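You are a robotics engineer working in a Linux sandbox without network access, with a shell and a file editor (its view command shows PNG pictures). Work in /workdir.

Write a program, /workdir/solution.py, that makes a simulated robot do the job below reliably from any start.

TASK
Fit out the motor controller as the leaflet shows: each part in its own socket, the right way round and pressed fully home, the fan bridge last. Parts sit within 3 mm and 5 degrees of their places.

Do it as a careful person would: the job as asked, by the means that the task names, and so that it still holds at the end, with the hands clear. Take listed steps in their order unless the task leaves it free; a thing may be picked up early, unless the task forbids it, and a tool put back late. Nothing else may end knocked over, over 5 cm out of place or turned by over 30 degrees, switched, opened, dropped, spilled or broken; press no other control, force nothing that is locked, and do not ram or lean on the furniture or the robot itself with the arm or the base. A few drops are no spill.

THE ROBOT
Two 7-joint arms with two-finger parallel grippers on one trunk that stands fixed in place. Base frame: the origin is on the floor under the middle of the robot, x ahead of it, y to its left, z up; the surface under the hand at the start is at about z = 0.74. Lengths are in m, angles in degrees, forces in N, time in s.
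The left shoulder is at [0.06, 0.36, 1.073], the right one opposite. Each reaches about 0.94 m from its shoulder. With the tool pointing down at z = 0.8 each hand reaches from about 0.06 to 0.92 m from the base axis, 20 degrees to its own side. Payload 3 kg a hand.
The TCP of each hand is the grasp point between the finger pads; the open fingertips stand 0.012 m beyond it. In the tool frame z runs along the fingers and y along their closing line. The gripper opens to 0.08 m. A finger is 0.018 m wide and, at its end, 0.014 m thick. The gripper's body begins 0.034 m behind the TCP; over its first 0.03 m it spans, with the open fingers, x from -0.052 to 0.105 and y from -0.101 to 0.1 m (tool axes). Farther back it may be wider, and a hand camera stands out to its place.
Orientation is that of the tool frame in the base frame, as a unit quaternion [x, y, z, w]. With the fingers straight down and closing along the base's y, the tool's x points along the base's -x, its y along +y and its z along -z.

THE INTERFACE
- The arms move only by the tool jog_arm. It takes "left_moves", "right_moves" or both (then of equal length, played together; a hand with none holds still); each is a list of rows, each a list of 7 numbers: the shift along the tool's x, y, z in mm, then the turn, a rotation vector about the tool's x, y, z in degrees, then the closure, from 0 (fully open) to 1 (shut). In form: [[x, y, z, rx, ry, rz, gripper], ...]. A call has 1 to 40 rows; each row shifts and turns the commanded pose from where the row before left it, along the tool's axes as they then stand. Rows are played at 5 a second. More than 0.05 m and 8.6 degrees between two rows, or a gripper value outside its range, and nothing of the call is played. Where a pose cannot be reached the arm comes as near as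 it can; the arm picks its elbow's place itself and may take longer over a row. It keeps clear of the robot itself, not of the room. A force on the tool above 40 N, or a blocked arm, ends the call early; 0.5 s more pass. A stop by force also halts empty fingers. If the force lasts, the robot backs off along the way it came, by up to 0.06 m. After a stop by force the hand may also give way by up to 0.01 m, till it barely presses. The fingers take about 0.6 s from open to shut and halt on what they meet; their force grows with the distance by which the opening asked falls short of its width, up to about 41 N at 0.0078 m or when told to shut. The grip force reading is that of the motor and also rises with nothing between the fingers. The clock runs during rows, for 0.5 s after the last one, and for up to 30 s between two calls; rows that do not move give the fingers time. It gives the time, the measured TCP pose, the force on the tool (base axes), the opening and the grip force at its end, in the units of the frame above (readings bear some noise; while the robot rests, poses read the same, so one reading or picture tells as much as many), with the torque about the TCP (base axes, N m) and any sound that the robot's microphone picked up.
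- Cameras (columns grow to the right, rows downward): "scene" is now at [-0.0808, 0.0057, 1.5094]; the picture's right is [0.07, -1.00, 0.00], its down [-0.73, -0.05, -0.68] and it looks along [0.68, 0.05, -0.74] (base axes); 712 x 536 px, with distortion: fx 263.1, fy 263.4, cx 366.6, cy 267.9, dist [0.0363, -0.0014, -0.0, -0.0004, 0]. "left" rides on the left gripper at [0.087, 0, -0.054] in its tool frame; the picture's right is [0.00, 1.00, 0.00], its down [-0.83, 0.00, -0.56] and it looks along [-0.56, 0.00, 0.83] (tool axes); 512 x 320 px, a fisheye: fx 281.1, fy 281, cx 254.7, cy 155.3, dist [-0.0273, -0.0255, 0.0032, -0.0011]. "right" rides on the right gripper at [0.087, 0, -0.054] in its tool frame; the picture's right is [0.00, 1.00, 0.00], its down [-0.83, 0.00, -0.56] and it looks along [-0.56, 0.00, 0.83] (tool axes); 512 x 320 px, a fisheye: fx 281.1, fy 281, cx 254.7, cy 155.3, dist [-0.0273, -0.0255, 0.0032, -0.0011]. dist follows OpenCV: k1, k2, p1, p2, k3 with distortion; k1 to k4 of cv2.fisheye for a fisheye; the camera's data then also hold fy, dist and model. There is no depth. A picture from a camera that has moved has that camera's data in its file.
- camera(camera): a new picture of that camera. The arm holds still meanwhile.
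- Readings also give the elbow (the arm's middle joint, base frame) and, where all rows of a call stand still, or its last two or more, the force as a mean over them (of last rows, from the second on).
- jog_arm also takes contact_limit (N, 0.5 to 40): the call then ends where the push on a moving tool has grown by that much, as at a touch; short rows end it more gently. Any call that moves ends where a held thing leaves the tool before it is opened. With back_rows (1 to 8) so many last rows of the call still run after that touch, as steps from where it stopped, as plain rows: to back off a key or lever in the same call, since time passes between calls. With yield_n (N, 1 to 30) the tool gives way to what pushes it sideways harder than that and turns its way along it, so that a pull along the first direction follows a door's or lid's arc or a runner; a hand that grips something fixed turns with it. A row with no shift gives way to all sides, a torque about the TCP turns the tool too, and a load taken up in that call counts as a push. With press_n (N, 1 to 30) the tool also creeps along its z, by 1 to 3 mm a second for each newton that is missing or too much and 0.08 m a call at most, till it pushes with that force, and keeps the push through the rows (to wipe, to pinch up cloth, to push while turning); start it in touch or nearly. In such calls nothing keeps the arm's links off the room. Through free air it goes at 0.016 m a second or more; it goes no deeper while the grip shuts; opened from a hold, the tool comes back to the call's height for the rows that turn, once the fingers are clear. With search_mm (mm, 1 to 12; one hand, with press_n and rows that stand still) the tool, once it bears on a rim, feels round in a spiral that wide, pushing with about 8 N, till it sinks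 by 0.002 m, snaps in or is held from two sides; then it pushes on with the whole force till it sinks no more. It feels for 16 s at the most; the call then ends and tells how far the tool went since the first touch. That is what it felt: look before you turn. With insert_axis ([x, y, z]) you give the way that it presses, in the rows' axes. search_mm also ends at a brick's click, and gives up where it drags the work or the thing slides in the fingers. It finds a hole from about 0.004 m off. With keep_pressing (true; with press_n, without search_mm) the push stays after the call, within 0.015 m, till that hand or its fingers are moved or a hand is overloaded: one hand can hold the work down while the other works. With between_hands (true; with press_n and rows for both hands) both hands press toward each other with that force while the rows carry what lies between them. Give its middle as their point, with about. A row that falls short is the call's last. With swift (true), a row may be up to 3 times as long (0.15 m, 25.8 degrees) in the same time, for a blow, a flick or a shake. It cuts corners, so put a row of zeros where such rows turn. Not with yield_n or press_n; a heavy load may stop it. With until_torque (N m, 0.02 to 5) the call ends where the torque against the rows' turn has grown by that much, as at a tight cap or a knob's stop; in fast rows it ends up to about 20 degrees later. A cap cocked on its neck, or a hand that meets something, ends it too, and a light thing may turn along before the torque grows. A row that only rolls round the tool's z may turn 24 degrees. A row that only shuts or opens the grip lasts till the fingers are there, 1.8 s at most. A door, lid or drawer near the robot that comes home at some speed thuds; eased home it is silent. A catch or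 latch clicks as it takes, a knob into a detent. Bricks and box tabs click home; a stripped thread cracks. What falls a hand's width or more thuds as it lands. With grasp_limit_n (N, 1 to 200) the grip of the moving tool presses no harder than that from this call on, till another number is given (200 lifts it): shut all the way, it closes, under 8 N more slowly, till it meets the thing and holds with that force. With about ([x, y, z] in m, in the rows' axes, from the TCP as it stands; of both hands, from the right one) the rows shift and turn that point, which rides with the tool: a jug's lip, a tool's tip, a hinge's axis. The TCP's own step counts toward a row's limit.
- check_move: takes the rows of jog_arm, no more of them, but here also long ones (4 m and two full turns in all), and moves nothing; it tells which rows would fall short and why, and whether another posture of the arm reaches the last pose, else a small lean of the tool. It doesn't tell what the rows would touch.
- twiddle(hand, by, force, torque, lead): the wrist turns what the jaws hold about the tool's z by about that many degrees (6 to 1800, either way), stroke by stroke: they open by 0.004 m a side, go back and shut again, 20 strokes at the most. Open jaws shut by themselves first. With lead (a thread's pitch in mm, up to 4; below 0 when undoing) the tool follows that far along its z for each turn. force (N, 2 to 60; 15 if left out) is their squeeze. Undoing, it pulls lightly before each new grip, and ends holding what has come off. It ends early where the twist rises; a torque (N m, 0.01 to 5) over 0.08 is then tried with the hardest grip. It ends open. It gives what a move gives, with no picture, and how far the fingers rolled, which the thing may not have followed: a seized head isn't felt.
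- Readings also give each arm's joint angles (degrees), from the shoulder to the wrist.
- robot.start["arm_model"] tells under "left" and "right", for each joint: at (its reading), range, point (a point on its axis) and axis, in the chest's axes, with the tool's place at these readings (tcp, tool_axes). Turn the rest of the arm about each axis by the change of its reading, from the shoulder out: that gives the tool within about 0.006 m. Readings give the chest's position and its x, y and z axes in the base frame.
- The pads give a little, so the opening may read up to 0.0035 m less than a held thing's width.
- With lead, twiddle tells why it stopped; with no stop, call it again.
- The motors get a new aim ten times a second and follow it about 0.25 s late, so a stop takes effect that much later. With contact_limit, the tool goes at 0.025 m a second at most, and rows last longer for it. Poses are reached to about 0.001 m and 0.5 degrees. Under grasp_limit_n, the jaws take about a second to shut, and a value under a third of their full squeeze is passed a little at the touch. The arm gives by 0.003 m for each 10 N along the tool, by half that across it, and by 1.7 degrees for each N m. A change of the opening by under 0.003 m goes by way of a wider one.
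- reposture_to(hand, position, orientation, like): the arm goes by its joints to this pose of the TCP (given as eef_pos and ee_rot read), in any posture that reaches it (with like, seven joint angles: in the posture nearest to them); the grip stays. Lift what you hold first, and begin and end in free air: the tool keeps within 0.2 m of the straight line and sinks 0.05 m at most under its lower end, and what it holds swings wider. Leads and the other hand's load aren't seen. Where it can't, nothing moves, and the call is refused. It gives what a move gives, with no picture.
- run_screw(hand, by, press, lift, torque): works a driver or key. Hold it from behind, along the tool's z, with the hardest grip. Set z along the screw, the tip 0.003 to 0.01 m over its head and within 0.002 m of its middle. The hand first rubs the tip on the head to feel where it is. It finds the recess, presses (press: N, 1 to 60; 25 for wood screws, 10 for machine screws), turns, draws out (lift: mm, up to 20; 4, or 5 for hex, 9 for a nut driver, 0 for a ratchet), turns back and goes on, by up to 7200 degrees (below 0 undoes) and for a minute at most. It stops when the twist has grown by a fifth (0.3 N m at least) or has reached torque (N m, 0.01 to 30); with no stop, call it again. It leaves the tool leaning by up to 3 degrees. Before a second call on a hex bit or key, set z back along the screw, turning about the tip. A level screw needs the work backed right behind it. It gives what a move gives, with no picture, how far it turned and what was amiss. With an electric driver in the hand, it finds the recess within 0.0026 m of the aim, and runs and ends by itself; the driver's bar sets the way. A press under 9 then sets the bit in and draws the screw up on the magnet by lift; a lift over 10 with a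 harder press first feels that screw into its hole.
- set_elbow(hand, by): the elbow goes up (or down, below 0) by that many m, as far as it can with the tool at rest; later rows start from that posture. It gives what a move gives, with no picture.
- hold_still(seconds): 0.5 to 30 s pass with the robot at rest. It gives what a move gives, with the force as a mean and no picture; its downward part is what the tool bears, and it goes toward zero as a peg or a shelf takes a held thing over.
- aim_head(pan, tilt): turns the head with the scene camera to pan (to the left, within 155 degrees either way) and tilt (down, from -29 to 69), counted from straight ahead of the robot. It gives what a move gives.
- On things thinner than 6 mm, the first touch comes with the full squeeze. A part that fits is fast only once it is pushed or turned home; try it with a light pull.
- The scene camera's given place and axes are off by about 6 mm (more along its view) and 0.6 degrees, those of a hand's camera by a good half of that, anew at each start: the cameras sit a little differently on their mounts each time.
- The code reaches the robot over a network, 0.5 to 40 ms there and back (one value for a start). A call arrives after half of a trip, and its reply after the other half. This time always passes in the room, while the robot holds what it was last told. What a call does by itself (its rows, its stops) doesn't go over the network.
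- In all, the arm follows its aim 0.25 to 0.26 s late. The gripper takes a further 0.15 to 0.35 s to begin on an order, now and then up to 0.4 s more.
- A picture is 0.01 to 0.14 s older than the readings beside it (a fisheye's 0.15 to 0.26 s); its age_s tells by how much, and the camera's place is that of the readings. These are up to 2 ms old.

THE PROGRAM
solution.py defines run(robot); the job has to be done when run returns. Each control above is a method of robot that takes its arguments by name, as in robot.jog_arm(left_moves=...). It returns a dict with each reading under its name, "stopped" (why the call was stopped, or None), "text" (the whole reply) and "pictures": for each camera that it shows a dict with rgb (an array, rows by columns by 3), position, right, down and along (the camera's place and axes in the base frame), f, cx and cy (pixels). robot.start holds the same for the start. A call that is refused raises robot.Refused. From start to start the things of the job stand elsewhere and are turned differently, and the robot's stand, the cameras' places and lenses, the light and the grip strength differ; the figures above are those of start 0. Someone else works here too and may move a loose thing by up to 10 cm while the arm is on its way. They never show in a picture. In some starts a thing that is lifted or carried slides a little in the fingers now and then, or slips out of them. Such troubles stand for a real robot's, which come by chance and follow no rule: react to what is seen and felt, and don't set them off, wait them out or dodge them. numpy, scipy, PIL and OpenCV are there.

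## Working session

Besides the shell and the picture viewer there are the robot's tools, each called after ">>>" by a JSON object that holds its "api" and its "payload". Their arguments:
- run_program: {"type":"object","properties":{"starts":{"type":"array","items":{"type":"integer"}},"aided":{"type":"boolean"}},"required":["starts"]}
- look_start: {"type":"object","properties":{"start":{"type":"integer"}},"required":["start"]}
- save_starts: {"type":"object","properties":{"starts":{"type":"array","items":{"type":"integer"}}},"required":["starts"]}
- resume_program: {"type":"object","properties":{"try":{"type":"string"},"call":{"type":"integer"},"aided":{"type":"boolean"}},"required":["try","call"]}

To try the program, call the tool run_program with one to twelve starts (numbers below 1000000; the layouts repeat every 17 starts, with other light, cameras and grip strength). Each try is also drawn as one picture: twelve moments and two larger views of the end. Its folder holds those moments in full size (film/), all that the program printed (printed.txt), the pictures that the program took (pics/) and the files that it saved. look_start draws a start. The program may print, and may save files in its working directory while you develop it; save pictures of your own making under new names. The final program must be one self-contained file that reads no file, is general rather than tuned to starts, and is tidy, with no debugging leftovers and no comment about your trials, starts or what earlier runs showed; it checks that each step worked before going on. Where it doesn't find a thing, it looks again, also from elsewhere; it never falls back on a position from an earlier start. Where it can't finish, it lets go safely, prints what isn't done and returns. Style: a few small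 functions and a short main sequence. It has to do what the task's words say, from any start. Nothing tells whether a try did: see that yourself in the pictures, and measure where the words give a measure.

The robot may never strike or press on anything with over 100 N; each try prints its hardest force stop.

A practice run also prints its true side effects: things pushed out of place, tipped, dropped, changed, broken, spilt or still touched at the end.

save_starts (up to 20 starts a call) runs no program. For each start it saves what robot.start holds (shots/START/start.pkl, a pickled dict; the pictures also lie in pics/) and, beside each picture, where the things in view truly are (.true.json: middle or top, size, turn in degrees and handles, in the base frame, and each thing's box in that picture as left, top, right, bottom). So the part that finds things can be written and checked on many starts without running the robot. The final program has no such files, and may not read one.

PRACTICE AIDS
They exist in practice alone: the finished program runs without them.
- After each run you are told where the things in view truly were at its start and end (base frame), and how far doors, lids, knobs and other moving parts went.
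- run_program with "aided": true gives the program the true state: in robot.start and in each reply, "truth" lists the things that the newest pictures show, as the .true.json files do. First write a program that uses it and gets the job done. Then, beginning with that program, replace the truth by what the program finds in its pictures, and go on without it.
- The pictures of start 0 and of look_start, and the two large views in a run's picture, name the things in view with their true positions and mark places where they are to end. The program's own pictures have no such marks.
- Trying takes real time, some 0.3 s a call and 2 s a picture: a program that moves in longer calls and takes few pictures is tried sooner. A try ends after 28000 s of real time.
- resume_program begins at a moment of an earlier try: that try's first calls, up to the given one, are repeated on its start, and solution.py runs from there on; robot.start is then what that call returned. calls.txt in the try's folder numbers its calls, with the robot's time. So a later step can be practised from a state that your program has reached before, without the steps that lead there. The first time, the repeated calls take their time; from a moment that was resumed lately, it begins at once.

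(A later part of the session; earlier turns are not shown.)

```bash
cd /workdir; cat src/i_handle.py src/j_main.py
```

```text
# ---------------------------------------------------------------- planning how to take a part

RELEASE = 2.5   # by how much each finger lets go at a socket
DETOUR = 14     # the cost of putting a part down and taking it up anew


def effort(arm, tool):
    return arm.strain(tool) + .6 * (lean(tool) / 15) ** 2


def fitting(bench, part, choice):
    """Those of the grips in which the part can be put into its socket."""
    home = bench.home(part)
    upright = [grips for grips in choice if lean(home @ grips.turned) < 36]
    return clear_grips(upright, home, bench.known(but=part), RELEASE, 1)


def takings(bench, part):
    return [thinned(grips) for grips in fitting(bench, part, grips_from_above(part.shape, bench.home(part), 20))]


def taking_cost(taker, bench, part, give, take):
    onward = effort(taker, bench.home(part) @ take.pose)
    return (min(onward, 6 + lean(take.pose) / 5) if part.stands else onward) - 3 / (1 / give.merit + 1 / take.merit)


def plans(arms, bench, part):
    """Ways to lift the part: straight to its socket, to the other hand, or only to a handier spot."""
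    lifting, rough = (clear_grips(choice(part.shape, part.pose), part.pose, bench.known(but=part), SLACK, 0)
                      for choice in (grips_from_above, grabs))
    direct = [single(grips) for grips in fitting(bench, part, lifting) if grips.merits.max() > 4]
    pairs = [] if part.pose[2, 2] > .8 else itertools.product(map(thinned, lifting), takings(bench, part))
    pairs = [pair for giving, taking in pairs if (pair := best_pair(giving, taking, 3.2))]
    for arm in arms:
        onward = [(effort(arm, bench.home(part) @ grip.pose) - grip.merit, grip, 'fit') for grip in direct]
        onward += [(taking_cost(arm.other, bench, part, give, take), give, 'turn') for give, take in pairs]
        onward += [(DETOUR - grip.merit, grip, 'move') for grip in map(single, lifting + rough)]
        for cost, grip, purpose in onward:
            cost += 2.5 * sum(a is arm and gap(other.pose, grip.pose)[1] < 10 for a, other in part.tried)
            cost += effort(arm, part.pose @ grip.pose) + norm(arm.pose[:3, 3] - part.pose[:3, 3]) / 400
            yield cost, arm, grip, purpose


def choose(arms, bench, part):
    """The best plan that an arm can reach, or None."""
    checked = collections.defaultdict(list)
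    for arm, grip, purpose in cheapest(plans(arms, bench, part)):
        alike = checked[arm, purpose]
        if len(alike) < 10 and all(gap(other.pose, grip.pose)[1] > 1 for other in alike):
            alike.append(grip)
            park(arm.other, bench)
            stops = [part.pose, bench.home(part)] if purpose == 'fit' else [part.pose]
            if can_visit(arm, bench, *(stop @ grip.pose for stop in stops)):
                return arm, grip, purpose


def stations(bench, part, grips):
    """Poses of the part above the mat at which both arms can hold it in these grips, each with its cost."""
    apart = sum(arm.sign * grip.pose[:3, 2] for arm, grip in grips.items())
    facing = frame(turn=Rotation.align_vectors([(0, -1, 0)], [apart])[0].as_rotvec(degrees=True))
    for roll, ahead in itertools.product(range(0, 360, 15), (0, 60, 120)):
        pose = turn(y=roll) @ facing
        pose = at(pose, bench.board[:3, 3] * (1, 0, 1) + (ahead - 130, 0, 170) - pose[:3, :3] @ part.middle)
        leans = np.array([lean(pose @ grip.pose) for grip in grips.values()])
        if leans.max() < 100:
            room = np.array([arm.posture(pose @ grip.pose)[1] for arm, grip in grips.items()])
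            if room.min() > 8:
                yield ahead / 60 + ((leans / 45) ** 2).sum() + ((np.maximum(35 - room, 0) / 12) ** 2).sum(), pose


def meeting(giver, bench):
    """The other hand's grip, those like it, and a station for passing the part over."""
    taker, part, options = giver.other, giver.part, []
    pairs = [(best_pair(as_held(giver.grip), grips), grips) for grips in takings(bench, part)]
    pairs = [(taking_cost(taker, bench, part, *pair), pair[1], grips) for pair, grips in pairs if pair]
    for cost, take, grips in sorted(pairs, key=lambda entry: entry[0])[:3]:
        places = stations(bench, part, {giver: giver.grip, taker: take})
        options += [(cost + more, take, grips, station) for more, station in places]
    if not options:
        raise Mishap('the other hand cannot take it over')
    return cheapest(options)[0]


def free_spots(arm, bench):
    """Tool poses that stand the held part on a free spot of the mat, the roomiest and handiest first."""
    part, grip, options = arm.part, arm.grip, []
    side = min(SIDES, key=lambda side: lean(side @ grip.pose))
    places = [(x, y, MAT) for x in range(-240, 241, 20) for y in range(int(part.radius) - 185, -99, 15)]
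    first = apply(bench.board, places[0])
    shifts, scene = apply(bench.board, places) - first, bench.known(but=part).above(first[2] + 3)
    for yaw in range(-180, 180, 45):
        pose = part.resting(bench.board @ turn(z=yaw) @ side, first)
        rooms = clearance(part.shape.placed(pose), scene, shifts, 30)
        free = clearance(hand(grip.width, SLACK + 3).placed(pose @ grip.pose), scene, shifts, 3) > 2
        for k in np.flatnonzero(free & (rooms > 5)):
            tool = shift(*shifts[k]) @ pose @ grip.pose
            options.append((arm.strain(tool) + (places[k][0] / 120) ** 2 + abs(yaw) / 90 - rooms[k] / 5, tool))
    return cheapest(options)


# ---------------------------------------------------------------- handling a part

def before(part, grip, more=0):
    """The tool's pose on the part when drawn back till the fingertips are clear of it."""
    return grip.pose @ shift(z=apply(inv(grip.pose), part.shape.points)[:, 2].min() - FINGERTIP - 6 - more)


def let_go(arm, slack=SLACK):
    """Opens the fingers a little and draws back along them."""
    arm.part = None
    arm.jaws(arm.width + 2 * slack)
    arm.move(arm.pose @ shift(z=-45))


def close_on(arm, part, grip, squeeze=SQUEEZE, deeper=0):
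    """Slides the fingers over the part and shuts them; gives the grip as it then is."""
    target, start = part.pose @ grip.pose, part.pose @ before(part, grip)
    if abs(arm.width - arm.opening) > 2:
        arm.jaws(arm.opening)
    if arm.feel(start, stride=4):
        arm.settle(start, 1, axes=2)
        if arm.feel(target):
            arm.settle(target, .8)
            if deeper:
                arm.feel(target @ shift(z=deeper), 3, stride=1)
    x, y, z, _, pitch, _ = twist(inv(target) @ arm.pose)
    if norm((x, y)) > 3 or z < -2:
        raise Mishap('a finger met something')
    arm.jaws(0, squeeze)
    if arm.width < 2 or grip.merit > 0 and abs(arm.width + .4 - grip.width) > 1.6:
        let_go(arm)
        raise Mishap('the fingers missed it')
    return Grip(grip.pose @ frame((x, 0, z), (0, pitch, 0)), arm.width + .4, grip.merit)


def pick(arm, bench, part, grip, squeeze):
    """Takes hold of a part where it lies; of a flat one with the fingertips down on the ground."""
    part.tried.append((arm, grip))
    arm.opening = grip.width + 2 * SLACK
    height = np.ptp(apply(part.pose, part.shape.points)[:, 2])
    travel(arm, bench, part.pose @ before(part, grip, max(32 - height, 0)))
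    arm.grip, arm.part = close_on(arm, part, grip, squeeze, deeper=4 * (height < 7)), part


def seen_in_hand(arm, views):
    return refine(views, [arm.part.shape], arm.part.pose, (2, .3, 2, .5, 8, .5), axes=arm.pose, doubt=.5)[0]


def inspect(arm, slant=0):
    """Measures with both cameras how the part sits between the fingers; a slant up to this is let pass."""
    part, seen = arm.part, seen_in_hand(arm, [arm.view(), arm.other.view()])
    part.pose = shift(*apply(seen - part.pose, part.top)) @ part.pose if gap(seen, part.pose)[1] < slant else seen
    arm.grip = arm.grip._replace(pose=inv(part.pose) @ arm.pose)


def slippage(arm, view):
    """How far the part has moved in the fingers, across the line of sight."""
    expected, seen = (apply(pose, arm.part.shape.points) for pose in (arm.part.pose, seen_in_hand(arm, [view])))
    pixels = norm(view.pixels(seen) - view.pixels(expected), axis=1).mean()
    return pixels * norm(expected.mean(0) - view.pose[:3, 3]) / view.lens[0]


def hand_over(giver, bench):
    """Passes the part to the other hand, which takes it by its top."""
    taker, part = giver.other, giver.part
    take, grips, station = meeting(giver, bench)
    travel(giver, bench, giver.upright(part.centre(station)))
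    giver.swing(station @ giver.grip.pose)
    taker.swing(station @ before(part, take, 110))
    taker.opening = 60
    taker.move(part.pose @ before(part, take, 20), wait=3)
    inspect(giver, slant=6)
    pair = best_pair(as_held(giver.grip), grips)
    if not pair:
        raise Mishap('there is no room on it for the other hand')
    taker.opening = take.width + 2 * SLACK
    taker.grip, taker.part = close_on(taker, part, pair[1]), part
    let_go(giver)
    giver.jaws(60)
    inspect(taker)
    giver.move(giver.pose @ shift(z=-85))
    giver.swing(giver.rest)
    straighten(taker, bench)
    return taker


def set_down(arm, bench):
    """Stands the part on a free spot of the mat, or failing that right under the hand."""
    with contextlib.suppress(Mishap):
        reachable = (tool for tool in free_spots(arm, bench)[:100:4] if can_visit(arm, bench, tool))
        travel(arm, bench, shift(z=10) @ next(reachable, arm.pose))
    if arm.part:
        arm.feel(at(arm.pose, (*arm.pose[:2, 3], TABLE_TOP)), 3)
        let_go(arm)


def line_up(arm, bench):
    """Brings the part's pins just over the socket."""
    part = arm.part
    travel(arm, bench, shift(z=35) @ bench.home(part) @ arm.grip.pose, wait=2)
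    view = arm.view()
    if slippage(arm, view) > 2:
        raise Mishap('it has slid in the fingers')
    if not bench.shows(view.past(part.shape.placed(part.pose)), bench.board):
        check_board(arm, bench)
    home = bench.home(part) @ arm.grip.pose
    travel(arm, bench, shift(z=part.rim + 4) @ home)
    arm.settle(shift(z=part.rim + 2) @ home, .5, axes=2)


def press(arm, bench):
    """Presses the part in; False if it missed the socket and has been lifted off again."""
    def height():
        return (arm.part.pose - bench.home(arm.part))[2, 3]

    arm.snapped = False
    arm.feel(shift(z=-12 - height()) @ arm.pose, 14)
    if -1 < height() < arm.part.rim - 2:
        arm.feel(shift(z=-20) @ arm.pose, 20 if arm.snapped else 26)
    if not arm.snapped and height() > 1:
        arm.jog(arm.still(10), press_n=22, search_mm=2.5, insert_axis=(-arm.pose[2, :3]).tolist())
    return arm.snapped or not arm.feel(shift(z=arm.part.rim + 4 - height()) @ arm.pose, 7)


def insert(arm, bench):
    for count in range(3):
        if count == 2:
            check_board(arm, bench)
        line_up(arm, bench)
        if press(arm, bench):
            return let_go(arm, RELEASE)
    raise Mishap('it does not go into its socket')


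def seated(arm, bench, part):
    """Looks from where the hand is whether the part sits at its place."""
    arm.opening = 80
    arm.move(shift(z=10) @ arm.pose, wait=2)
    return match(part, [Evidence(arm.view(), bench.known(but=part))], bench.home(part))[1] > .2


def tamp(arm, bench, part):
    """Presses on a part that stands in its socket with the shut fingertips; True if it is then all the way down."""
    tool = arm.upright(apply(bench.home(part), part.top + (0, 0, FINGERTIP)))
    arm.jaws(0)
    travel(arm, bench, shift(z=part.rim + 6) @ tool)
    arm.feel(shift(z=-20) @ tool, 24)
    height = (arm.pose - tool)[2, 3]
    arm.move(shift(z=40) @ tool)
    return abs(height) < 1.5


# ---------------------------------------------------------------- the job

def attempt(bench, part, arm, grip, purpose):
    """One go at a loose part; True if it is then home."""
    pick(arm, bench, part, grip, {'fit': SQUEEZE, 'turn': SQUEEZE * .6, 'move': part.radius / 3}[purpose])
    if purpose == 'turn':
        arm = hand_over(arm, bench)
    if purpose == 'move' or not can_visit(arm, bench, bench.home(part) @ arm.grip.pose):
        set_down(arm, bench)
        return False
    insert(arm, bench)
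    return arm.snapped and seated(arm, bench, part)


def recover(arms, bench):
    """Gets both hands empty and into free air, and makes sure of the board."""
    for arm in sorted(arms, key=lambda arm: arm.part is not None):
        with contextlib.suppress(Mishap):
            if not arm.part and gap(arm.pose, arm.rest)[0] > 30:
                arm.move(arm.pose @ shift(z=-50))
        with contextlib.suppress(Mishap):
            straighten(arm, bench)
            if arm.part:
                set_down(arm, bench)
    check_board(nearest(arms, bench.board[:3, 3]), bench)


def fit(arms, bench, part):
    """Brings one part from wherever it lies into its socket, if it can."""
    for count in range(8):
        try:
            if count == 3:
                take_stock(arms, bench)
            if part.fitted or not locate(arms, bench, part):
                return
            if bench.holds(part):
                part.fitted = tamp(nearest(arms, part.pose[:3, 3]), bench, part)
            elif plan := choose(arms, bench, part):
                part.fitted = attempt(bench, part, *plan)
            else:
                return print(f'No hand can get at the {part.name} for now.')
            if part.fitted:
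                part.pose = bench.home(part)
                return
        except Mishap as mishap:
            print(f'Trying again with the {part.name}: {mishap}')
            recover(arms, bench)


def run(robot):
    arms = left, right = Arm(robot, 'left'), Arm(robot, 'right')
    left.other, right.other = right, left
    try:
        bench = find_bench(arms)
    except Mishap as mishap:
        print('Nothing is fitted:', mishap)
        return
    calibrate(arms, bench)
    take_stock(arms, bench)
    *parts, bridge = bench.parts
    for part in 2 * parts:
        fit(arms, bench, part)
    if all(part.fitted for part in parts):
        fit(arms, bench, bridge)
    for arm in arms:
        with contextlib.suppress(Mishap):
            park(arm, bench)
    missing = [part.name for part in bench.parts if not part.fitted]
    print('Not fitted: ' + ', '.join(missing) if missing else 'All parts are fitted.')
```

```bash
cd /workdir; cat src/g_grips.py src/h_look.py
```

```text
# ---------------------------------------------------------------- ways to hold a part

# A way to hold a part: the tool's pose in the part's axes, the width between the fingers, and how firm it is.
Grip = collections.namedtuple('Grip', 'pose width merit')
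# The grips that share an orientation and a width, and differ in the tool's position.
Grips = collections.namedtuple('Grips', 'turned width spots merits')
ATTITUDES = [side @ turn(y=angle) @ turn(z=flip) for side in (turn(), turn(z=90), turn(90))
             for angle in range(0, 360, 15) for flip in (0, 180)]
SLACK = 4       # room between an open finger and the part
# What each square millimetre of a pad is worth: less toward its sides and its tip.
PAD = np.outer(np.clip((9.5 - abs(row(17, 1))) / 3, 0, 1), np.clip(np.arange(20, 0, -1) / 5, 0, 1))


def outline(shape, x, z):
    """How far each block reaches toward either finger, at these points of the tool's x and z."""
    normal, offset = shape.planes()
    within = ((x[..., None, None] * normal[..., 0] + z[..., None, None] * normal[..., 2] < offset + .25)
              | (abs(normal[..., 1]) > .5)).all(-1)
    return np.array([np.where(within, (sign * shape.corners[..., 1]).max(1), -99) for sign in (1, -1)])


def under_finger(faces):
    """For each place of the tool, the part's outline under a finger and a little around it."""
    return np.lib.stride_tricks.sliding_window_view(faces, (21, 54), (1, 2))[:, ::2]


@functools.lru_cache(None)
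def grips_of(shape, attitude):
    """All grips with the tool in one attitude; the more of both pads touches, near the middle, the better."""
    turned = ATTITUDES[attitude]
    frail = np.isin(shape.paint, (PAINT['pins'], PAINT['metal'])) & (shape.corners[:, 0, 2] == 0)
    shape = shape.placed(inv(turned))
    low, high = shape.points.min(0), shape.points.max(0)
    middle, skew = (low + high) / 2, 1 + 2 * int((high[1] - low[1]) / 12)
    xs, zs = middle[0] + row(19, 2), low[2] + np.arange(-10, min(high[2] - low[2], 28))
    blocks = outline(shape, *np.meshgrid(middle[0] + row(57, 1), zs[0] + np.arange(-39.5, len(zs) + 13), indexing='ij'))
    extents, sturdy = under_finger(blocks.max(-1)).max((3, 4)), blocks[..., ~frail].max(-1)
    touched, opposed = (under_finger(faces)[..., 2:-2, 32:-2] > extents[..., None, None] - .45
                        for faces in (sturdy, maximum_filter(sturdy, (1, skew, skew))))
    touch = (touched & opposed[::-1]) * PAD
    area, width = touch.sum((3, 4)).min(0), extents.sum(0).round(1)
    centre = touch.sum((0, 4)) @ row(17, 1) / np.maximum(touch.sum((0, 3, 4)), 1)
    merits = 12 * np.tanh(np.sqrt(area) / 10) - .25 * abs(xs[:, None] + centre - middle[0]) - .1 * abs(centre)
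    spots = apply(turned, np.dstack(np.broadcast_arrays(xs[:, None], (extents[0] - extents[1]) / 2, zs)))
    widths = np.where((area > 3) & (width > 3) & (width < 68) & (merits > 1.5), width, 0)
    return [Grips(turned, w, spots[widths == w], merits[widths == w]) for w in np.unique(widths) if w]


def grips_from_above(shape, pose, most=33):
    return [grips for k, turned in enumerate(ATTITUDES) if lean(pose @ turned) < most for grips in grips_of(shape, k)]


def grabs(shape, pose):
    """Rough grips from above, at any yaw, in which a part may shift; their merit is below 0."""
    east, north, _ = min(pose[:3, :2].T, key=lambda axis: abs(axis[2]))
    for yaw in np.degrees(np.arctan2(north, east)) + np.arange(0, 360, 10):
        turned = inv(at(pose, 0)) @ pointing(yaw)
        points = apply(inv(turned), shape.points)
        (x, y, _), (_, width, height) = (points.min(0) + points.max(0)) / 2, np.ptp(points, axis=0)
        aside, depth = np.reshape(np.meshgrid(row(5, 3), height - np.arange(.7, .6 * height, 1)), (2, -1))
        tips = np.c_[x + aside, np.full(len(aside), y), points[:, 2].min() + depth]
        for tilt in (0, -15, 15, -30, 30) if width < 68 else ():
            lowest = apply(turn(y=tilt), (-9 * np.sign(tilt), 0, FINGERTIP)) + (4 * np.sign(tilt), 0, 0)
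            yield Grips(turned @ turn(y=tilt), width.round(1), apply(turned, tips - lowest),
                        -width / 10 - abs(aside) / 6 - 3 / depth)


def only(grips, chosen):
    return grips._replace(spots=grips.spots[chosen], merits=grips.merits[chosen])


def clear_grips(choice, pose, scene, slack, above):
    """Those grips whose hand stays this much above what lies under it, and well off what stands beside it."""
    found = []
    for grips in choice:
        body, shifts = hand(grips.width, slack).placed(pose @ grips.turned), grips.spots @ pose[:3, :3].T
        room = clearance(body, scene, np.vstack([shifts, shifts + (0, 0, 2)]), 3).reshape(2, -1)
        found.append(only(grips, (room[0] > above) & (room[1] > 2)))
    return [grips for grips in found if len(grips.spots)]


def single(grips, index=None):
    index = grips.merits.argmax() if index is None else index
    return Grip(at(grips.turned, grips.spots[index]), grips.width, grips.merits[index])


def as_held(grip):
    return Grips(at(grip.pose, 0), grip.width, grip.pose[None, :3, 3], np.array([grip.merit]))


def thinned(grips):
    """The best grip at each depth and at each offset to the side."""
    local = (grips.spots @ grips.turned[:3, :3]).round(2)
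    order = np.argsort(-grips.merits)
    return only(grips, np.union1d(*(order[np.unique(local[order, k], return_index=True)[1]] for k in (0, 2))))


def best_pair(giving, taking, least=1):
    """The firmest two grips on a part that leave at least this much room between the hands, or None."""
    bodies = [hand(grips.width, SLACK).placed(grips.turned) for grips in (giving, taking)]
    room = clearance(*bodies, (giving.spots[:, None] - taking.spots).reshape(-1, 3), 4)
    merits = (2 / (1 / giving.merits[:, None] + 1 / taking.merits)).ravel() + .1 * room
    if room.max() > least:
        first, second = divmod(np.where(room > least, merits, -1).argmax(), len(taking.spots))
        return single(giving, first), single(taking, second)


# ---------------------------------------------------------------- getting about and looking

def route(arm, bench, start, target):
    """Up, across and down to the target, round the leaflet if need be."""
    if norm((target - start)[:2, 3]) < 10 and gap(start, target)[1] < 10:
        return [target]
    hang = max(pose[2, 3] - arm.body.placed(pose).points[:, 2].min() for pose in arm.way([start, target], 400))
    floor = bench.board[2, 3] + 55 + max(hang, 35)
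    for back in (0, 90, 180):
        poses = [at(pose, (pose[0, 3] - pull, pose[1, 3], max(pose[2, 3], floor)))
                 for pose, pull in ((start, 0), (start, back), (target, back), (target, 0))]
        if bench.leaflet is None or clearance(
                join(arm.body.placed(pose) for pose in arm.way(poses)), LEAFLET.placed(bench.leaflet))[0] > 6:
            return [*poses, target]
    return [at(pose, (*pose[:2, 3], arm.rest[2, 3])) for pose in (start, target)] + [target]


def travel(arm, bench, target, wait=0):
    arm.raise_elbow()
    arm.move(*route(arm, bench, arm.pose, target), wait=wait)


def can_visit(arm, bench, *targets):
    stops = itertools.pairwise([arm.pose, *targets])
    return arm.reaches([pose for start, end in stops for pose in route(arm, bench, start, end)])


def straighten(arm, bench):
    """Leaves a steep posture by the joints: a full hand where it is, an empty one for its rest."""
    if lean(arm.pose) > 30 and arm.pose[2, 3] > bench.board[2, 3] + 130:
        arm.swing(arm.upright(arm.pose[:3, 3]) if arm.part else arm.rest)


def park(arm, bench):
    if gap(arm.pose, arm.rest)[0] > 30:
        with contextlib.suppress(Mishap):
            travel(arm, bench, arm.rest)
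        if gap(arm.pose, arm.rest)[0] > 30 and arm.pose[2, 3] > bench.board[2, 3] + 85:
            arm.swing(arm.rest)


def look(arm, bench, point, distance, yaw, tilt):
    """A view of the point from about this distance and direction, as far as the arm and the room allow."""
    options, scene = [], bench.known(but=arm.part)
    for farther, turned, tilted in itertools.product((0, 40, 90), range(-150, 181, 30), range(-30, 31, 15)):
        tool = pointing(yaw + turned, tilt + tilted)
        tool = at(tool, point - tool[:3, :3] @ (CAMERA + (distance + farther) * SIGHT))
        options.append((arm.strain(tool) + farther / 30 + (turned / 40) ** 2 + (tilted / 15) ** 2, tool))
    free = (tool for tool in cheapest(options) if clearance(arm.body.placed(tool), scene)[0] > 12)
    with contextlib.suppress(Mishap):
        park(arm.other, bench)
        if not arm.part:
            arm.opening = 80
        reachable = (tool for tool in itertools.islice(free, 12) if can_visit(arm, bench, tool))
        travel(arm, bench, next(reachable, arm.pose), wait=3)
    return arm.view()


def find_bench(arms):
    for arm in arms:
        arm.move(at(arm.pose, (*arm.pose[:2, 3], arm.rest[2, 3])), arm.rest)
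    for x, y in ((500, 0), (400, 0), (650, 0), (500, 250), (500, -150)):
        arms[0].move(at(pointing(0, 15), (x, y, 1130)), wait=3)
        board = find_board(arms[0].view())
        if board is not None:
            return Bench(board)
    raise Mishap('the controller board was not found')


def check_board(arm, bench):
    """Makes sure of the board: seeks it where it was, then from farther off."""
    for distance in (240, 380, 240):
        view = look(arm, bench, bench.board[:3, 3], distance, 0, 20)
        rough = bench.board if distance < 300 else find_board(view)
        if rough is not None and bench.shows(view, pose := bench.find_sockets(view, rough)[0]):
            bench.slide_to(pose)
            if distance < 300:
                return


def balance(arm, bench, view):
    """Takes the camera's colour cast and brightness from the mat."""
    paint, _ = view.paint(bench.known(), view.whole)
    correction = MAT_RGB / np.median(view.rgb[(paint == PAINT['mat']) & (view.fingers == 0)], 0)
    view.rgb *= np.float32(correction)
    arm.gain = arm.gain * correction


def adjust(arms, bench, sightings):
    """Makes the board's pose, the cameras' mounts and the arms' offsets agree with all sightings of the board."""
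    rough = bench.board
    spread = np.array([[4, 4, 5, .5, .5, .5]] * 2 + [[.5, .5, .5, 1e-3, 1e-3, 1e-3], [20, 20, 2, .03, .03, 3]])

    def errors(unknown):
        arms[0].mount, arms[1].mount, bias, board = (frame(u[:3], u[3:]) for u in unknown.reshape(4, 6) * spread)
        arms[0].bias, arms[1].bias, bench.board = bias, inv(bias), rough @ board
        return np.concatenate([unknown] + [weight @ twist(inv(arm.bias @ camera @ arm.mount @ seen) @ bench.board)
                                           for arm, camera, seen, weight in sightings])

    errors(least_squares(errors, least_squares(errors, np.zeros(24)).x, loss='cauchy', f_scale=3).x)


def calibrate(arms, bench):
    """Finds the board and how the cameras sit on the hands, from views of the sockets from all sides."""
    sightings = []
    for arm, (x, distance, yaw, tilt) in itertools.product(arms, [
            (0, 240, 0, 25), (-50, 160, 50, -10), (50, 170, -30, 40), (50, 160, -100, -10), (-50, 170, -170, 30)]):
        view = look(arm, bench, apply(bench.board, (x, 0, 0)), distance, yaw * arm.sign, tilt)
        if x == 0:
            balance(arm, bench, view)
        seen, firm = bench.find_sockets(view, bench.board)
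        doubt = inv(firm + 1e-6 * np.eye(6)) + np.diag(np.square([.1, .1, .15, .2, .2, .06]))
        camera = inv(arm.bias) @ view.pose @ inv(arm.mount)
        sightings.append((arm, camera, inv(view.pose) @ seen, inv(np.linalg.cholesky(doubt))))
        adjust(arms, bench, sightings)


def survey(arms, bench, yaw=0):
    """Views that cover the table."""
    spots = [(x, -150, 28) for x in (70, 230, 390)] + [(x, 50, 15) for x in (390, 230, 70)]
    return [look(arm, bench, apply(bench.board, (-x * arm.sign, y, MAT)), 250, yaw * arm.sign, tilt)
            for arm in sorted(arms, key=lambda arm: -gap(arm.pose, arm.rest)[0]) for x, y, tilt in spots]


def take_stock(arms, bench):
    """Finds the leaflet and the loose parts; the plainer ones last, when the others are accounted for."""
    views, loose = survey(arms, bench), [part for part in bench.parts if not bench.holds(part)]
    bench.find_leaflet(views)
    for part in loose:
        part.pose = None
    for part in sorted(loose, key=lambda part: (part.colour in (PAINT['grey'], PAINT['black']), -part.radius)):
        part.pose = next(iter(bench.sight(part, views)), None)


def nearest(arms, point):
    return min(arms, key=lambda arm: arm.strain(arm.upright(point)) + norm(point - arm.pose[:3, 3]) / 1000)


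def two_views(arms, bench, point, distance, tilt):
    arm = nearest(arms, point)
    yaws = sorted(arm.easy_yaw(point) + np.array([-55, 55]), key=lambda yaw: abs(yaw - arm.split(arm.pose)[6]))
    return [look(arm, bench, point + (0, 0, 10), distance, yaw, tilt) for yaw in yaws]


def leads(arms, bench, part):
    """Where the part may be: where it was last seen, then around there, then anywhere on the table."""
    if part.pose is not None:
        yield part.pose
        yield from bench.sight(part, two_views(arms, bench, bench.ground(part.centre(part.pose)), 260, 25))
    for yaw in (0, -50):
        yield from bench.sight(part, survey(arms, bench, yaw))


def locate(arms, bench, part):
    """Finds out from close by exactly how the part lies; False if it is nowhere to be seen."""
    for lead in leads(arms, bench, part):
        spot = bench.ground(part.centre(lead))
        views = two_views(arms, bench, spot, 125 + .6 * part.radius, 5)
        pose, quality = recognise(part, [Evidence(view, bench.known(but=part)) for view in views], spot)
        if quality > .33:
            part.pose = part.levelled(pose, bench.ground(part.centre(pose)))
            return True
    part.pose = None
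    return False
```

```bash
cd /workdir; cat src/c_view.py src/d_find.py
```

```text
# ---------------------------------------------------------------- pictures

NOISE = 12      # grey levels by which a painted model may differ from a picture
TRUST = .1      # neighbouring pixels err together, so each counts for less than one reading


@functools.lru_cache(8)
def fisheye_rays(lens, size, fine):
    """Unit rays of a picture, with fine x fine staggered samples to a pixel."""
    fx, fy, cx, cy, *dist = lens
    v, u = np.mgrid[:size[0] * fine, :size[1] * fine]
    x = ((u + (v % fine + .5) / fine) / fine - .5 - cx) / fx
    y = ((v + (u % fine + .5) / fine) / fine - .5 - cy) / fy
    angle = radius = np.hypot(x, y) + 1e-9
    for _ in range(8):
        angle = radius / np.polyval([*dist[::-1], 1], angle ** 2)
    return np.stack([np.sin(angle) * x / radius, np.sin(angle) * y / radius, np.cos(angle)]).astype(np.float32)


def camera_pose(picture):
    return from_axes(picture['position'], [picture['right'], picture['down'], picture['along']])


class View:
    """A picture of a hand camera, with the means to draw shapes into it."""

    def __init__(self, picture, pose, gain, fingers):
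        self.rgb = np.float32(picture['rgb'] * gain)
        self.size = self.rgb.shape[:2]
        self.lens = (picture['f'], picture['fy'], picture['cx'], picture['cy'], *picture['dist'])
        self.pose = pose
        self.whole = (0, 0, self.size[1], self.size[0])
        self.fingers = cv2.dilate(self.draw(fingers, self.whole)[1], np.ones((3, 3)))
        self.fingers[self.rays(self.whole)[2] < .53] = 1

    def past(self, shape):
        """The same view, less what the shape hides."""
        view = copy.copy(self)
        view.fingers = np.maximum(self.fingers, cv2.dilate(self.draw(shape, self.whole)[1], np.ones((9, 9))))
        return view

    def hue(self):
        rgb = smooth(self.rgb, .7) + 6
        return np.log(rgb[..., ::2] / rgb[..., 1:2])

    def likeness(self):
        """Per material and pixel: how well the colour suits it, from 0 to 1."""
        light = np.log(smooth(self.rgb, .7).mean(-1) + 6)
        maps = np.zeros((len(PAINT), *self.size), np.float32)
        maps[[PAINT['pins'], PAINT['other']]] = .35
        for name, start, end, width, dark, bright in COLOURS:
            line, hue = np.float32(np.subtract(end, start)), self.hue - np.float32(start)
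            off = hue - np.clip(hue @ line / (line @ line), 0, 1)[..., None] * line
            off = (off ** 2).sum(-1) / width ** 2 + ((light - np.clip(light, dark, bright)) / .15) ** 2
            maps[PAINT[name]] = np.maximum(maps[PAINT[name]], 1 / (1 + off ** 2))
        return maps

    def paint(self, shape, box):
        """Per pixel: the material seen (or -1) and its nearness."""
        face, near = self.draw(shape, box)
        return np.where(face < 0, -1, shape.paint[face // 6]), near

    def rays(self, box, fine=1):
        u0, v0, u1, v1 = np.multiply(box, fine)
        return fisheye_rays(self.lens, self.size, fine)[:, v0:v1, u0:u1]

    def pixels(self, points):
        fx, fy, cx, cy, *dist = self.lens
        local = (points - self.pose[:3, 3]) @ self.pose[:3, :3]
        radius = np.hypot(local[..., 0], local[..., 1]) + 1e-9
        angle = np.minimum(np.arctan2(radius, local[..., 2]), 1.5)
        scale = angle * np.polyval([*dist[::-1], 1], angle ** 2) / radius
        return local[..., :2] * scale[..., None] * (fx, fy) + (cx, cy)

    def ground(self, u, v, height):
        """Where the rays of these pixels meet a level plane."""
        ray = np.moveaxis(self.rays(self.whole)[:, v, u], 0, -1) @ self.pose[:3, :3].T
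        return self.pose[:3, 3] + ray * (height - self.pose[2, 3]) / np.minimum(ray[..., 2:], -1e-3)

    def box(self, points, margin):
        uv = self.pixels(points)
        corners = np.r_[np.floor(uv.min(0) - margin), np.ceil(uv.max(0) + margin)]
        return tuple(np.clip(corners, 0, self.whole[2:] * 2).astype(int))

    def draw(self, shape, box, fine=1):
        """Per sample: the face seen (6 * block + side, or -1) and its nearness (1 / distance)."""
        rays = self.rays(box, fine)
        face, near = np.full(rays.shape[1:], -1, np.int16), np.zeros(rays.shape[1:], np.float32)
        normal, offset = shape.placed(inv(self.pose)).planes()
        uv = (self.pixels(shape.corners) + .5 - box[:2]) * fine
        span = np.ptp(uv, axis=1).max(1, keepdims=True)
        margin = 2 + span ** 2 / (500 * fine)
        starts, ends = (np.maximum(e, 0).astype(int) for e in (uv.min(1) - margin, uv.max(1) + margin))
        for k, (start, end) in enumerate(zip(starts, ends)):
            window = np.s_[start[1]:end[1], start[0]:end[0]]
            front = offset[k] < 0
            if near[window].size and front.any():
                meet = np.tensordot(np.float32(normal[k] / offset[k][:, None]), rays[(slice(None), *window)], 1)
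                entry = meet[front].min(0)
                hit = (entry > meet[~front].max(0)) & (entry > near[window])
                near[window][hit] = entry[hit]
                face[window][hit] = 6 * k + np.flatnonzero(front)[meet[front][:, hit].argmin(0)]
        return face, near


def cut(image, box):
    return image[box[1]:box[3], box[0]:box[2]]


def smooth(image, sigma):
    return cv2.GaussianBlur(image, (0, 0), sigma).reshape(image.shape) if sigma else image


def slope(image):
    return np.stack(np.gradient(image, axis=(1, 0)), -1)


def background(image, cover, blur):
    """The picture as it would look behind the covered pixels."""
    outside = np.dstack([image, np.ones_like(cover)]) * (np.float32(cover < .03) + 1e-6)
    spread = smooth(outside, 1.5 + blur) + .01 * cv2.blur(outside, (21 + 10 * int(blur),) * 2)
    return spread[..., :3] / spread[..., 3:]


def repaint(view, shape, box, blur=0):
    """Paints the shape over the background, each kind of face in the colour that suits the picture best.

    Per pixel: what is left over, the slope of the paint, and the shape's nearness (0 off it, -1 if hidden)."""
    image = smooth(cut(view.rgb, box), blur)
    fine = 3 if image.size < 15000 and not blur else 2
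    face, near = view.draw(shape, box, fine)
    label = np.where(face < 0, -1, 6 * shape.paint[face // 6] + face % 6)
    share = np.dstack([cv2.resize(np.float32(label == k), image.shape[1::-1], interpolation=cv2.INTER_AREA)
                       for k in [-2, *np.flatnonzero(np.bincount(label[label >= 0]))]])
    share = smooth(share, np.hypot(.7, blur))
    cover = share.sum(-1, keepdims=True)
    near = cv2.dilate(near[::fine, ::fine], np.ones((5 + 2 * int(2 * blur),) * 2))
    near[cv2.dilate(cut(view.fingers, box), np.ones((1 + 2 * int(blur),) * 2)) > .97 * near] = -1
    back = background(image, cover, blur)
    wanted, basis = image - (1 - cover) * back, share[near > 0]
    mean = (basis.T @ image[near > 0] + 1) / (basis.sum(0)[:, None] + .01)
    colours = np.linalg.solve(basis.T @ basis + .3 * np.eye(len(mean)), basis.T @ wanted[near > 0] + .3 * mean)
    paint = share @ np.float32(colours)
    return (wanted - paint) / NOISE, (slope(paint) - back[..., None] * slope(cover)) / NOISE, near


def misfit(view, shape, box):
    if min(box[2] - box[0], box[3] - box[1]) < 12:
        return 0
    error, _, _ = repaint(view, shape, box)
    return np.log1p((error ** 2).mean(-1))[cut(view.fingers, box) == 0].sum()


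def compare(view, shape, pose, blur):
    """The normal equations for a step of the pose, in its own axes, that suits the view better."""
    shape = shape.placed(pose)
    box = view.box(shape.points, 6 + 2 * blur)
    if min(box[2] - box[0], box[3] - box[1]) < 12:
        return np.zeros((6, 7))
    error, edge, near = repaint(view, shape, box, blur)
    used = (near > 0) & (abs(edge).sum((2, 3)) > .02)
    error, edge = error[used], edge[used]
    points = apply(view.pose, view.rays(box)[:, used].T / near[used][:, None])
    local = apply(inv(pose), points)
    flow = np.stack([view.pixels(points + .1 * axis) - view.pixels(points) for axis in pose[:3, :3].T], -1) / .1
    pull = -edge @ flow
    jacobian = np.concatenate([pull, np.radians(np.cross(local[:, None], pull))], -1).reshape(-1, 6)
    trusted = TRUST * jacobian / np.repeat(1 + (error ** 2).mean(1), 3)[:, None]
    return trusted.T @ np.c_[jacobian, error.ravel()]


def refine(views, shapes, start, spread, axes=np.eye(4), blurs=(2, 2, 1, 1, 1, 0, 0, 0, 0), doubt=0):
    """The pose at which the shapes match the views best, and how firmly the views fix it.

    The spread tells how far it may lie from the start, along and about the given axes,
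    and the doubt how far each camera may be from where it is thought to be."""
    pose, doubt = start, np.diag([doubt ** 2] * 3 + [0] * 3)
    axes = np.kron(np.eye(2), axes[:3, :3].T @ pose[:3, :3])
    prior = axes.T @ np.diag(1 / np.square(spread)) @ axes
    for blur in blurs:
        equations = [sum(compare(view, shape, pose, blur) for shape in shapes) for view in views]
        equations = sum(np.linalg.solve(np.eye(6) + each[:, :6] @ doubt, each) for each in equations)
        firm, pull = equations[:, :6], equations[:, 6]
        step = np.linalg.solve(1.2 * firm + prior, pull + prior @ twist(inv(pose) @ start))
        step /= max(1, norm(step[:3]) / 3, norm(step[3:]) / 6)
        pose = pose @ frame(step[:3], step[3:])
    return pose, firm


# ---------------------------------------------------------------- recognising parts

SIDES = [turn(), turn(180), turn(90), turn(-90), turn(0, 90), turn(0, -90)]
LYING = (8, 8, 4, 8, 8, 20)     # how far a part may be from a first guess of its pose


class Part:
    def __init__(self, name, shape, socket, colour, x, y, depth):
        self.name, self.shape, self.socket, self.colour = name, shape, socket.placed(shift(x, y)), PAINT[colour]
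        self.seat = shift(x, y, depth)                  # its place on the board when pressed home
        self.rim = socket.points[:, 2].max() - depth    # how far above that place it meets the socket
        self.middle = (shape.points.min(0) + shape.points.max(0)) / 2
        self.top = shape.points.max(0) * (0, 0, 1)
        self.radius = norm(shape.points - self.middle, axis=1).max()
        self.stands = np.ptp(shape.points[shape.points[:, 2] == 0, 1]) > 5      # upright, on its own
        self.pose = None                                # where it was last seen
        self.tried, self.fitted = [], False             # the grips in which it has been picked up

    def centre(self, pose):
        return apply(pose, self.middle)

    def resting(self, turned, spot):
        """Its pose when it lies like this on the surface at the spot."""
        pose = at(turned, spot - turned[:3, :3] @ self.middle)
        return shift(z=spot[2] - apply(pose, self.shape.points)[:, 2].min()) @ pose

    def levelled(self, pose, spot):
        """The pose put flat on the surface at the spot, if it is all but there."""
        side = max(SIDES, key=lambda side: (pose @ inv(side))[2, 2])
        flat = self.resting(turn(z=twist(pose @ inv(side))[5]) @ side, spot)
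        return flat if norm(apply(flat - pose, self.shape.points), axis=1).max() < 3 else pose


class Evidence:
    """What a view shows over and above the things that are known to be there."""

    def __init__(self, view, known):
        self.view = view
        paint, near = view.paint(known, view.whole)
        expected = np.take_along_axis(view.likeness, paint[None] % len(PAINT), 0)[0]
        self.gain = (view.likeness - expected) * (view.fingers < near + 1e-9)
        self.near = np.maximum(near, view.fingers)

    def slide(self, shape, reach):
        """Shifts the drawn shape to where it explains most; gives that amount and the shift in pixels."""
        outer = self.view.box(shape.points, reach)
        inner = self.view.box(shape.points, 0)
        if min(inner[2] - inner[0], inner[3] - inner[1]) < 4:
            return 0, np.zeros(2)
        paint, _ = self.view.paint(shape, inner)
        total = sum(cv2.matchTemplate(cut(self.gain[k], outer), np.float32(paint == k), cv2.TM_CCORR)
                    for k in np.unique(shape.paint))
        _, amount, _, corner = cv2.minMaxLoc(total)
        return amount, np.add(corner, outer[:2]) - inner[:2]

    def judge(self, shape, colour):
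        """How much the shape explains, less what is left of its colour around it; and its area in view."""
        box = self.view.box(shape.points, 6)
        paint, near = self.view.paint(shape, box)
        seen = near > .985 * cut(self.near, box)
        if not seen.any():
            return np.zeros(2)
        gain = self.gain[:, box[1]:box[3], box[0]:box[2]]
        rim = cv2.dilate(np.uint8(paint >= 0), np.ones((9, 9))) > cv2.dilate(np.uint8(paint >= 0), np.ones((3, 3)))
        explained = np.take_along_axis(gain, paint[None] % len(PAINT), 0)[0][seen].sum()
        return np.array([explained - gain[colour][rim].clip(0).sum(), seen.sum()])


def match(part, evidence, pose):
    """How well the part at this pose explains the views: in all, and from 0 to 1."""
    amount, area = sum(e.judge(part.shape.placed(pose), part.colour) for e in evidence)
    return amount, amount / max(area, 50)


def best_of(part, evidence, poses):
    """The pose that accounts best for both the colours and the edges in the views."""
    points = np.vstack([apply(pose, part.shape.points) for pose in poses])
    return max(poses, key=lambda pose: match(part, evidence, pose)[0] - sum(
        misfit(e.view, part.shape.placed(pose), e.view.box(points, 6)) for e in evidence))


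def triangulate(views, point, shifts):
    """The step that shifts the point by these pixels in the views, at about the same height."""
    rates = [(v.pixels(point + np.eye(3)) - v.pixels(point)).T for v in views] + [[(0, 0, .3)]]
    return np.linalg.lstsq(np.vstack(rates), np.r_[np.ravel(shifts), 0], rcond=None)[0]


def guesses(part, evidence, spot, side):
    """Rough poses of a part that lies on this side near the spot, at well different yaws, the likeliest first."""
    views, options = [e.view for e in evidence], []
    reach = [int((4 + .6 * part.radius) * v.lens[0] / norm(v.pose[:3, 3] - spot)) for v in views]
    for yaw in range(0, 360, 15):
        pose = part.resting(turn(z=yaw) @ side, spot)
        amounts, shifts = zip(*(e.slide(part.shape.placed(pose), r) for e, r in zip(evidence, reach)))
        options.append((-sum(amounts), frame(triangulate(views, part.centre(pose), shifts)) @ pose))
    poses = cheapest(options)
    while poses:
        yield poses[0]
        poses = [pose for pose in poses if gap(pose, poses[0])[1] > 50]


def recognise(part, evidence, spot, sides=SIDES, tries=3):
    """The best pose of a part that lies near the spot, and how well it matches."""
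    views = [e.view for e in evidence]
    poses = [refine(views, [part.shape], pose, LYING, blurs=(2, 2, 1, 1, 0))[0]
             for side in sides for pose in itertools.islice(guesses(part, evidence, spot, side), tries)]
    best, _ = refine(views, [part.shape], best_of(part, evidence, poses), LYING, blurs=(0, 0, 0))
    return best, match(part, evidence, best)[1]


def sharpness(view, points):
    """How well a view shows these points; 0 where it does not."""
    uv = np.float32(view.pixels(points))
    free = cv2.erode(np.float32(view.fingers == 0), np.ones((15, 15)), borderValue=0)
    return cv2.remap(free, uv, None, cv2.INTER_NEAREST) * (250 / norm(points - view.pose[:3, 3], axis=-1)) ** 6


def mosaic(views, images, points):
    """The images of several views, laid onto a grid of points."""
    weights = [sharpness(view, points) for view in views]
    layers = [cv2.remap(image, np.float32(view.pixels(points)), None, cv2.INTER_LINEAR)
              for view, image in zip(views, images)]
    return np.float32(sum(w * layer for w, layer in zip(weights, layers)) / (sum(weights) + 1e-4))


def peaks(image, size, count=4):
    image = smooth(image, size)
    rows, columns = np.nonzero((image == cv2.dilate(image, np.ones((9, 9)))) & (image > max(.015, .3 * image.max())))
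    return sorted(zip(rows, columns), key=lambda peak: -image[peak])[:count]
```

```bash
cd /workdir; cat dev/probe.py; cat dev/lg.sh dev/sh.sh dev/ed.py; ls dev runs | head -120
```

```text
# ---- practice instrumentation
import pickle, time, os, traceback
_LOG = open('log.txt', 'w'); _T0 = time.time(); _STATE = {'n': 0, 'truth': None, 'depth': 0, 't': 0}
np.set_printoptions(suppress=True, linewidth=200)
def log(*a): print('%4d %4d' % (time.time() - _T0, _STATE['t']), ' ' * _STATE['depth'], *a, file=_LOG, flush=True)
def _p(T): return 'None' if T is None else '%s%s' % (T[:3, 3].round(1), Rotation.from_matrix(T[:3, :3]).as_euler('ZYX', degrees=True).round(1))
def _s(x):
    if isinstance(x, Arm): return x.side
    if isinstance(x, Part): return x.name
    if isinstance(x, Grip): return 'Grip(z%s y%s at%s w%.1f m%.1f)' % (x.pose[:3, 2].round(2), x.pose[:3, 1].round(1), x.pose[:3, 3].round(1), x.width, x.merit)
    if isinstance(x, Grips): return 'Grips'
    if isinstance(x, np.ndarray): return _p(x) if x.shape == (4, 4) else str(x.round(1)) if x.size < 8 else 'arr'
    if isinstance(x, (tuple, list)): return '(' + ', '.join(filter(None, map(_s, x[:6]))) + ')'
    if isinstance(x, (float, np.floating)): return '%.2f' % x
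    if isinstance(x, (bool, np.bool_, int, str, type(None))): return str(x)
    return ''
def _truth(part):
    T = _STATE['truth']
    if not T or part.pose is None: return ''
    c = part.centre(part.pose); T = [t for t in T if 'controller' not in t['name'] and 'centre' in t]
    if not T: return ''
    t = min(T, key=lambda t: norm(1000 * np.array(t['centre']) - c))
    tilt = np.degrees(np.arccos(np.clip(part.pose[2, 2], -1, 1))); yaw = np.degrees(np.arctan2(part.pose[1, 0], part.pose[0, 0]))
    return 'TRUTH %s err %s dyaw %.0f tilt %s/%.0f' % (t['name'], (c - 1000 * np.array(t['centre'])).round(1), wrapped(yaw - t['yaw'], 0), t['tilt'], tilt)
def _wrap(name, enter=False, truth=False):
    f = globals()[name]
    def g(*a, **k):
        if enter: log('>', name, _s([x for x in a if not isinstance(x, tuple) or isinstance(x, Grip)]))
        part = [x for x in a if isinstance(x, Part)] + [x.part for x in a if isinstance(x, Arm) and x.part]
        _STATE['depth'] += 1
        try: r = f(*a, **k)
        except Mishap as e: log('<', name, 'MISHAP', e); raise
        finally: _STATE['depth'] -= 1
        log('<', name, _s(r), *([part[0].name, _p(part[0].pose), _truth(part[0])] if part and truth else []))
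        return r
    globals()[name] = g
for _n in ('attempt', 'pick', 'hand_over', 'set_down', 'insert', 'recover', 'tamp', 'check_board'): _wrap(_n, True)
for _n in ('choose', 'close_on', 'meeting', 'recognise', 'find_board', 'press'): _wrap(_n)
for _n in ('locate', 'inspect', 'slippage', 'seated'): _wrap(_n, truth=True)
LIMIT = 900
class TimeUp(BaseException): pass
_act = Arm.act
def _act2(self, control, **o):
    if time.time() - _T0 > LIMIT: raise TimeUp()
    part = self.part
    try: return _act(self, control, **o)
    finally:
        R = self.reading; _STATE['t'] = R['t']; rows = o.get(self.side + '_moves')
        extra = [l for l in R['text'].split('\n') if not l.startswith(('left_', 'right_', 'chest', 'head ', 't:', 'stopped', 'left joints', 'right joints'))]
        o = {k: np.round(v, 1).tolist() for k, v in o.items() if k in ('contact_limit', 'press_n', 'like')}
        rel = 'REL%s' % twist(inv(_STATE['bench'].home(part)) @ part.pose).round(1) if part and gap(_STATE['bench'].home(part), part.pose)[0] < 20 else ''
        log('jog' if rows else 'elbow' if 'like' not in o else 'swing', self.side[0], len(rows or ()), o or '', rel or _p(self.pose), 'w%.1f' % self.width, 'F', R[self.side + '_wrist_force'],
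            'q', np.round(R[self.side + '_joint angles']).astype(int), 'e%.0f' % (self.sign * 1000 * R[self.side + '_elbow'][1] - 360), (R['stopped'] or '')[:110], *extra)
Arm.act = _act2
def _view(self):
    reply = self.robot.camera(camera=self.side); picture = reply['pictures'][self.side]
    _STATE['truth'] = reply.get('truth'); _STATE['n'] += 1
    hands = [(a.width, a.pose) for a in (self, self.other)]; b = _STATE.get('bench')
    small = dict(picture, rgb=cv2.imencode('.png', picture['rgb'])[1])
    pickle.dump(dict(picture=small, bias=self.bias, mount=self.mount, gain=self.gain, hands=hands, side=self.side, truth=_STATE['truth'],
                     held=[a.part and a.part.name for a in (self, self.other)],
                     bench=b and (b.board, b.leaflet, [p.pose for p in b.parts], [p.fitted for p in b.parts])), open('v%03d.pkl' % _STATE['n'], 'wb'))
    log('view', _STATE['n'], self.side)
    return View(picture, self.bias @ camera_pose(picture) @ self.mount, self.gain, join(hand(w).placed(p) for w, p in hands))
Arm.view = _view
def _reaches2(self, poses):
    try: text = self.robot.check_move(**{self.side + '_moves': self.rows(self.way([self.pose, *poses], 400, 40))})['text']
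    except self.robot.Refused as e: text = 'refused ' + str(e)
    if not text.startswith('every row'): log('unreachable', _p(poses[-1]), 'strain %.1f' % self.strain(poses[-1]), text[:260])
    return text.startswith('every row')
Arm.reaches = _reaches2
_calibrate = calibrate
def calibrate(arms, bench):
    _STATE['bench'] = bench; _calibrate(arms, bench)
    log('CAL', _p(bench.board), [twist(a.mount).round(2) for a in arms], arms[0].bias[:3, 3].round(2), [np.round(a.gain, 2) for a in arms])
_judge = Evidence.judge
def _judge2(self, *a):
    _STATE['judged'] = r = _judge(self, *a); return r
Evidence.judge = _judge2
_shows = Bench.shows
def _shows2(self, view, board):
    r = _shows(self, view, board); a, n = _STATE['judged']
    T = [t for t in _STATE['truth'] or () if 'main' in t['name']]
    log('shows', r, twist(inv(self.board) @ board)[[0, 1, 5]].round(2), 'q %.2f of %d' % (a / max(n, 1), n), _p(board), T and (T[0].get('centre'), T[0]['yaw'])); return r
Bench.shows = _shows2
_seated = seated
def seated(*a):
    r = _seated(*a); a, n = _STATE['judged']; log('seated q %.2f' % (a / max(n, 1))); return r
_take_stock = take_stock
def take_stock(arms, bench):
    _take_stock(arms, bench); log('LEAFLET', _p(bench.leaflet))
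    _STATE['truth'] = arms[0].robot.start.get('truth')
    for p in bench.parts: log('STOCK', p.name, _p(p.pose), _truth(p))
_fit = fit
ONLY = lambda bench, part: True
def fit(arms, bench, part):
    if not part.fitted and ONLY(bench, part):
        log('=== FIT', part.name); _fit(arms, bench, part); log('=== DONE', part.name, part.fitted)
_run = run
def run(robot):
    try: _run(robot)
    except TimeUp: log('TIME UP'); print('TIME UP')
    except Exception:
        log(traceback.format_exc()); raise
    finally: log('END cpu %.0f' % time.process_time())
#!/bin/bash
# lg.sh RUN FROM TO : compact log between two patterns
/workdir/dev/sh.sh /workdir/runs/$1/log.txt | sed -n "/$2/,/$3/p" | grep -vE " view |elbow|< (pick|check_board|recover|set_down|insert) None" | sed -E 's/ q \[[^]]*\] e-?[0-9]+//; s/stopped in row ([0-9]+) \([a-z ]*\): the force on the tool changed.*was as[a-z]*/CONTACT\1/; s/\{.contact_limit.: ([0-9]+)\}/c\1/; s/; the commanded pose is now the measured one//' | cut -c1-${W:-200}
#!/bin/bash
# compact log view
sed 's/ \+/ /g; s/\[ /[/g; s/ \]/]/g; s/\. / /g; s/\.\]/]/g; s/-0\b\([] ]\)/0\1/g; s/ the commanded pose is now.*//; s/(the readings are from after the stop)//' "$@"
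def sub(f,*pairs):
    s=open('/workdir/src/'+f+'.py').read()
    for a,b in pairs:
        assert s.count(a)==1,(f,a,s.count(a))
        s=s.replace(a,b)
    open('/workdir/src/'+f+'.py','w').write(s)
def between(f,a,b,new):
    s=open('/workdir/src/'+f+'.py').read();i=s.index(a);j=s.index(b,i+1) if b else len(s)
    open('/workdir/src/'+f+'.py','w').write(s[:i]+new+s[j:])
dev:
ba.py
base.py
board_dims.pkl
c1.py
c2.py
cal_009_start1.pkl
cal_009_start2.pkl
cfg.py
colsamples.pkl
colstats.py
crop.py
e1.py
e2.py
e3.py
e4.py
e5.py
e6.py
e7.py
e8.py
e9.py
ed.py
fitboard.py
fithold.py
fitlib.py
fitparts.py
gt.pkl
ins.py
k2.py
kin.py
lg.sh
lib.py
m1.py
m2.py
m3.py
m5.py
mont.py
moved.py
o1.py
o2.py
part_dims.pkl
poses.pkl
probe.py
sh.sh
show.py
t1.py
t2.py
t3.py
t4.py
t5.py
v1.py
v2.py
v3.py
v4.py
v5.py
v6.py
v7.py
v8.py
w1.py
w2.py
x1.py
x2.py

runs:
002_start1
003_start1
004_start1
005_start1
006_start10
006_start12
006_start6
007_start1
007_start10
007_start13
007_start15
007_start7
007_start8
008_start2
009_start1
009_start2
010_start2
011_start1
011_start2
011_start3
012_start1
012_start2
013_start1
014_start0
014_start15
014_start2
014_start3
015_start0
015_start12
015_start13
015_start3
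015_start6
015_start9
016_start17
016_start22
016_start25
016_start27
016_start28
016_start32
017_start10
017_start11
017_start2
017_start4
018_start0
```

```bash
cd /workdir; cat dev/e9.py; ls runs/018_start0; cut -c1-200 runs/018_start0/printed.txt | head -90
```

```text
np.set_printoptions(suppress=True, linewidth=200)
def run(robot):
    arms = left, right = Arm(robot, 'left'), Arm(robot, 'right')
    left.other, right.other = right, left
    f = open('log.txt', 'w')
    arm = left; C = [arm.pose]
    def go(name, pose, stride=45, wait=0, **o):
        way = arm.way([C[0], pose], stride); C[0] = pose
        arm.jog(arm.rows(way) + arm.still(wait), **o)
        print(name, 'cmd', (pose[:3, 3] - P).round(2), 'err', (arm.pose - pose)[:3, 3].round(2), twist(inv(pose) @ arm.pose)[3:].round(1), arm.reading['left_elbow'], arm.reading['left_joint angles'], file=f, flush=True)
    for P in (np.array([720., 46, 900]), np.array([470., 46, 900])):
        T = at(DOWN, P)
        go('to', T); go('still', T, wait=3); go('still', T, wait=3)
        for k in range(4):
            go('up', shift(z=10) @ T); go('DOWN', T, 2, contact_limit=10)
        for k in range(1, 8):
            go('up', shift(.3 * k, 0, 10) @ T); go('DOWN', shift(.3 * k) @ T, 2, contact_limit=10)
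        for k in range(1, 6):
            go('up', shift(0, .3 * k, 10) @ T); go('DOWN', shift(0, .3 * k) @ T, 2, contact_limit=10)
        go('up', shift(z=16) @ T)
        for k in range(15, -1, -1): go('step', shift(z=k) @ T, contact_limit=10)
        for k in range(1, 10): go('side', shift(.3 * k) @ T)
calls.txt
film
film.png
log.txt
pics
printed.txt
solution.py
```

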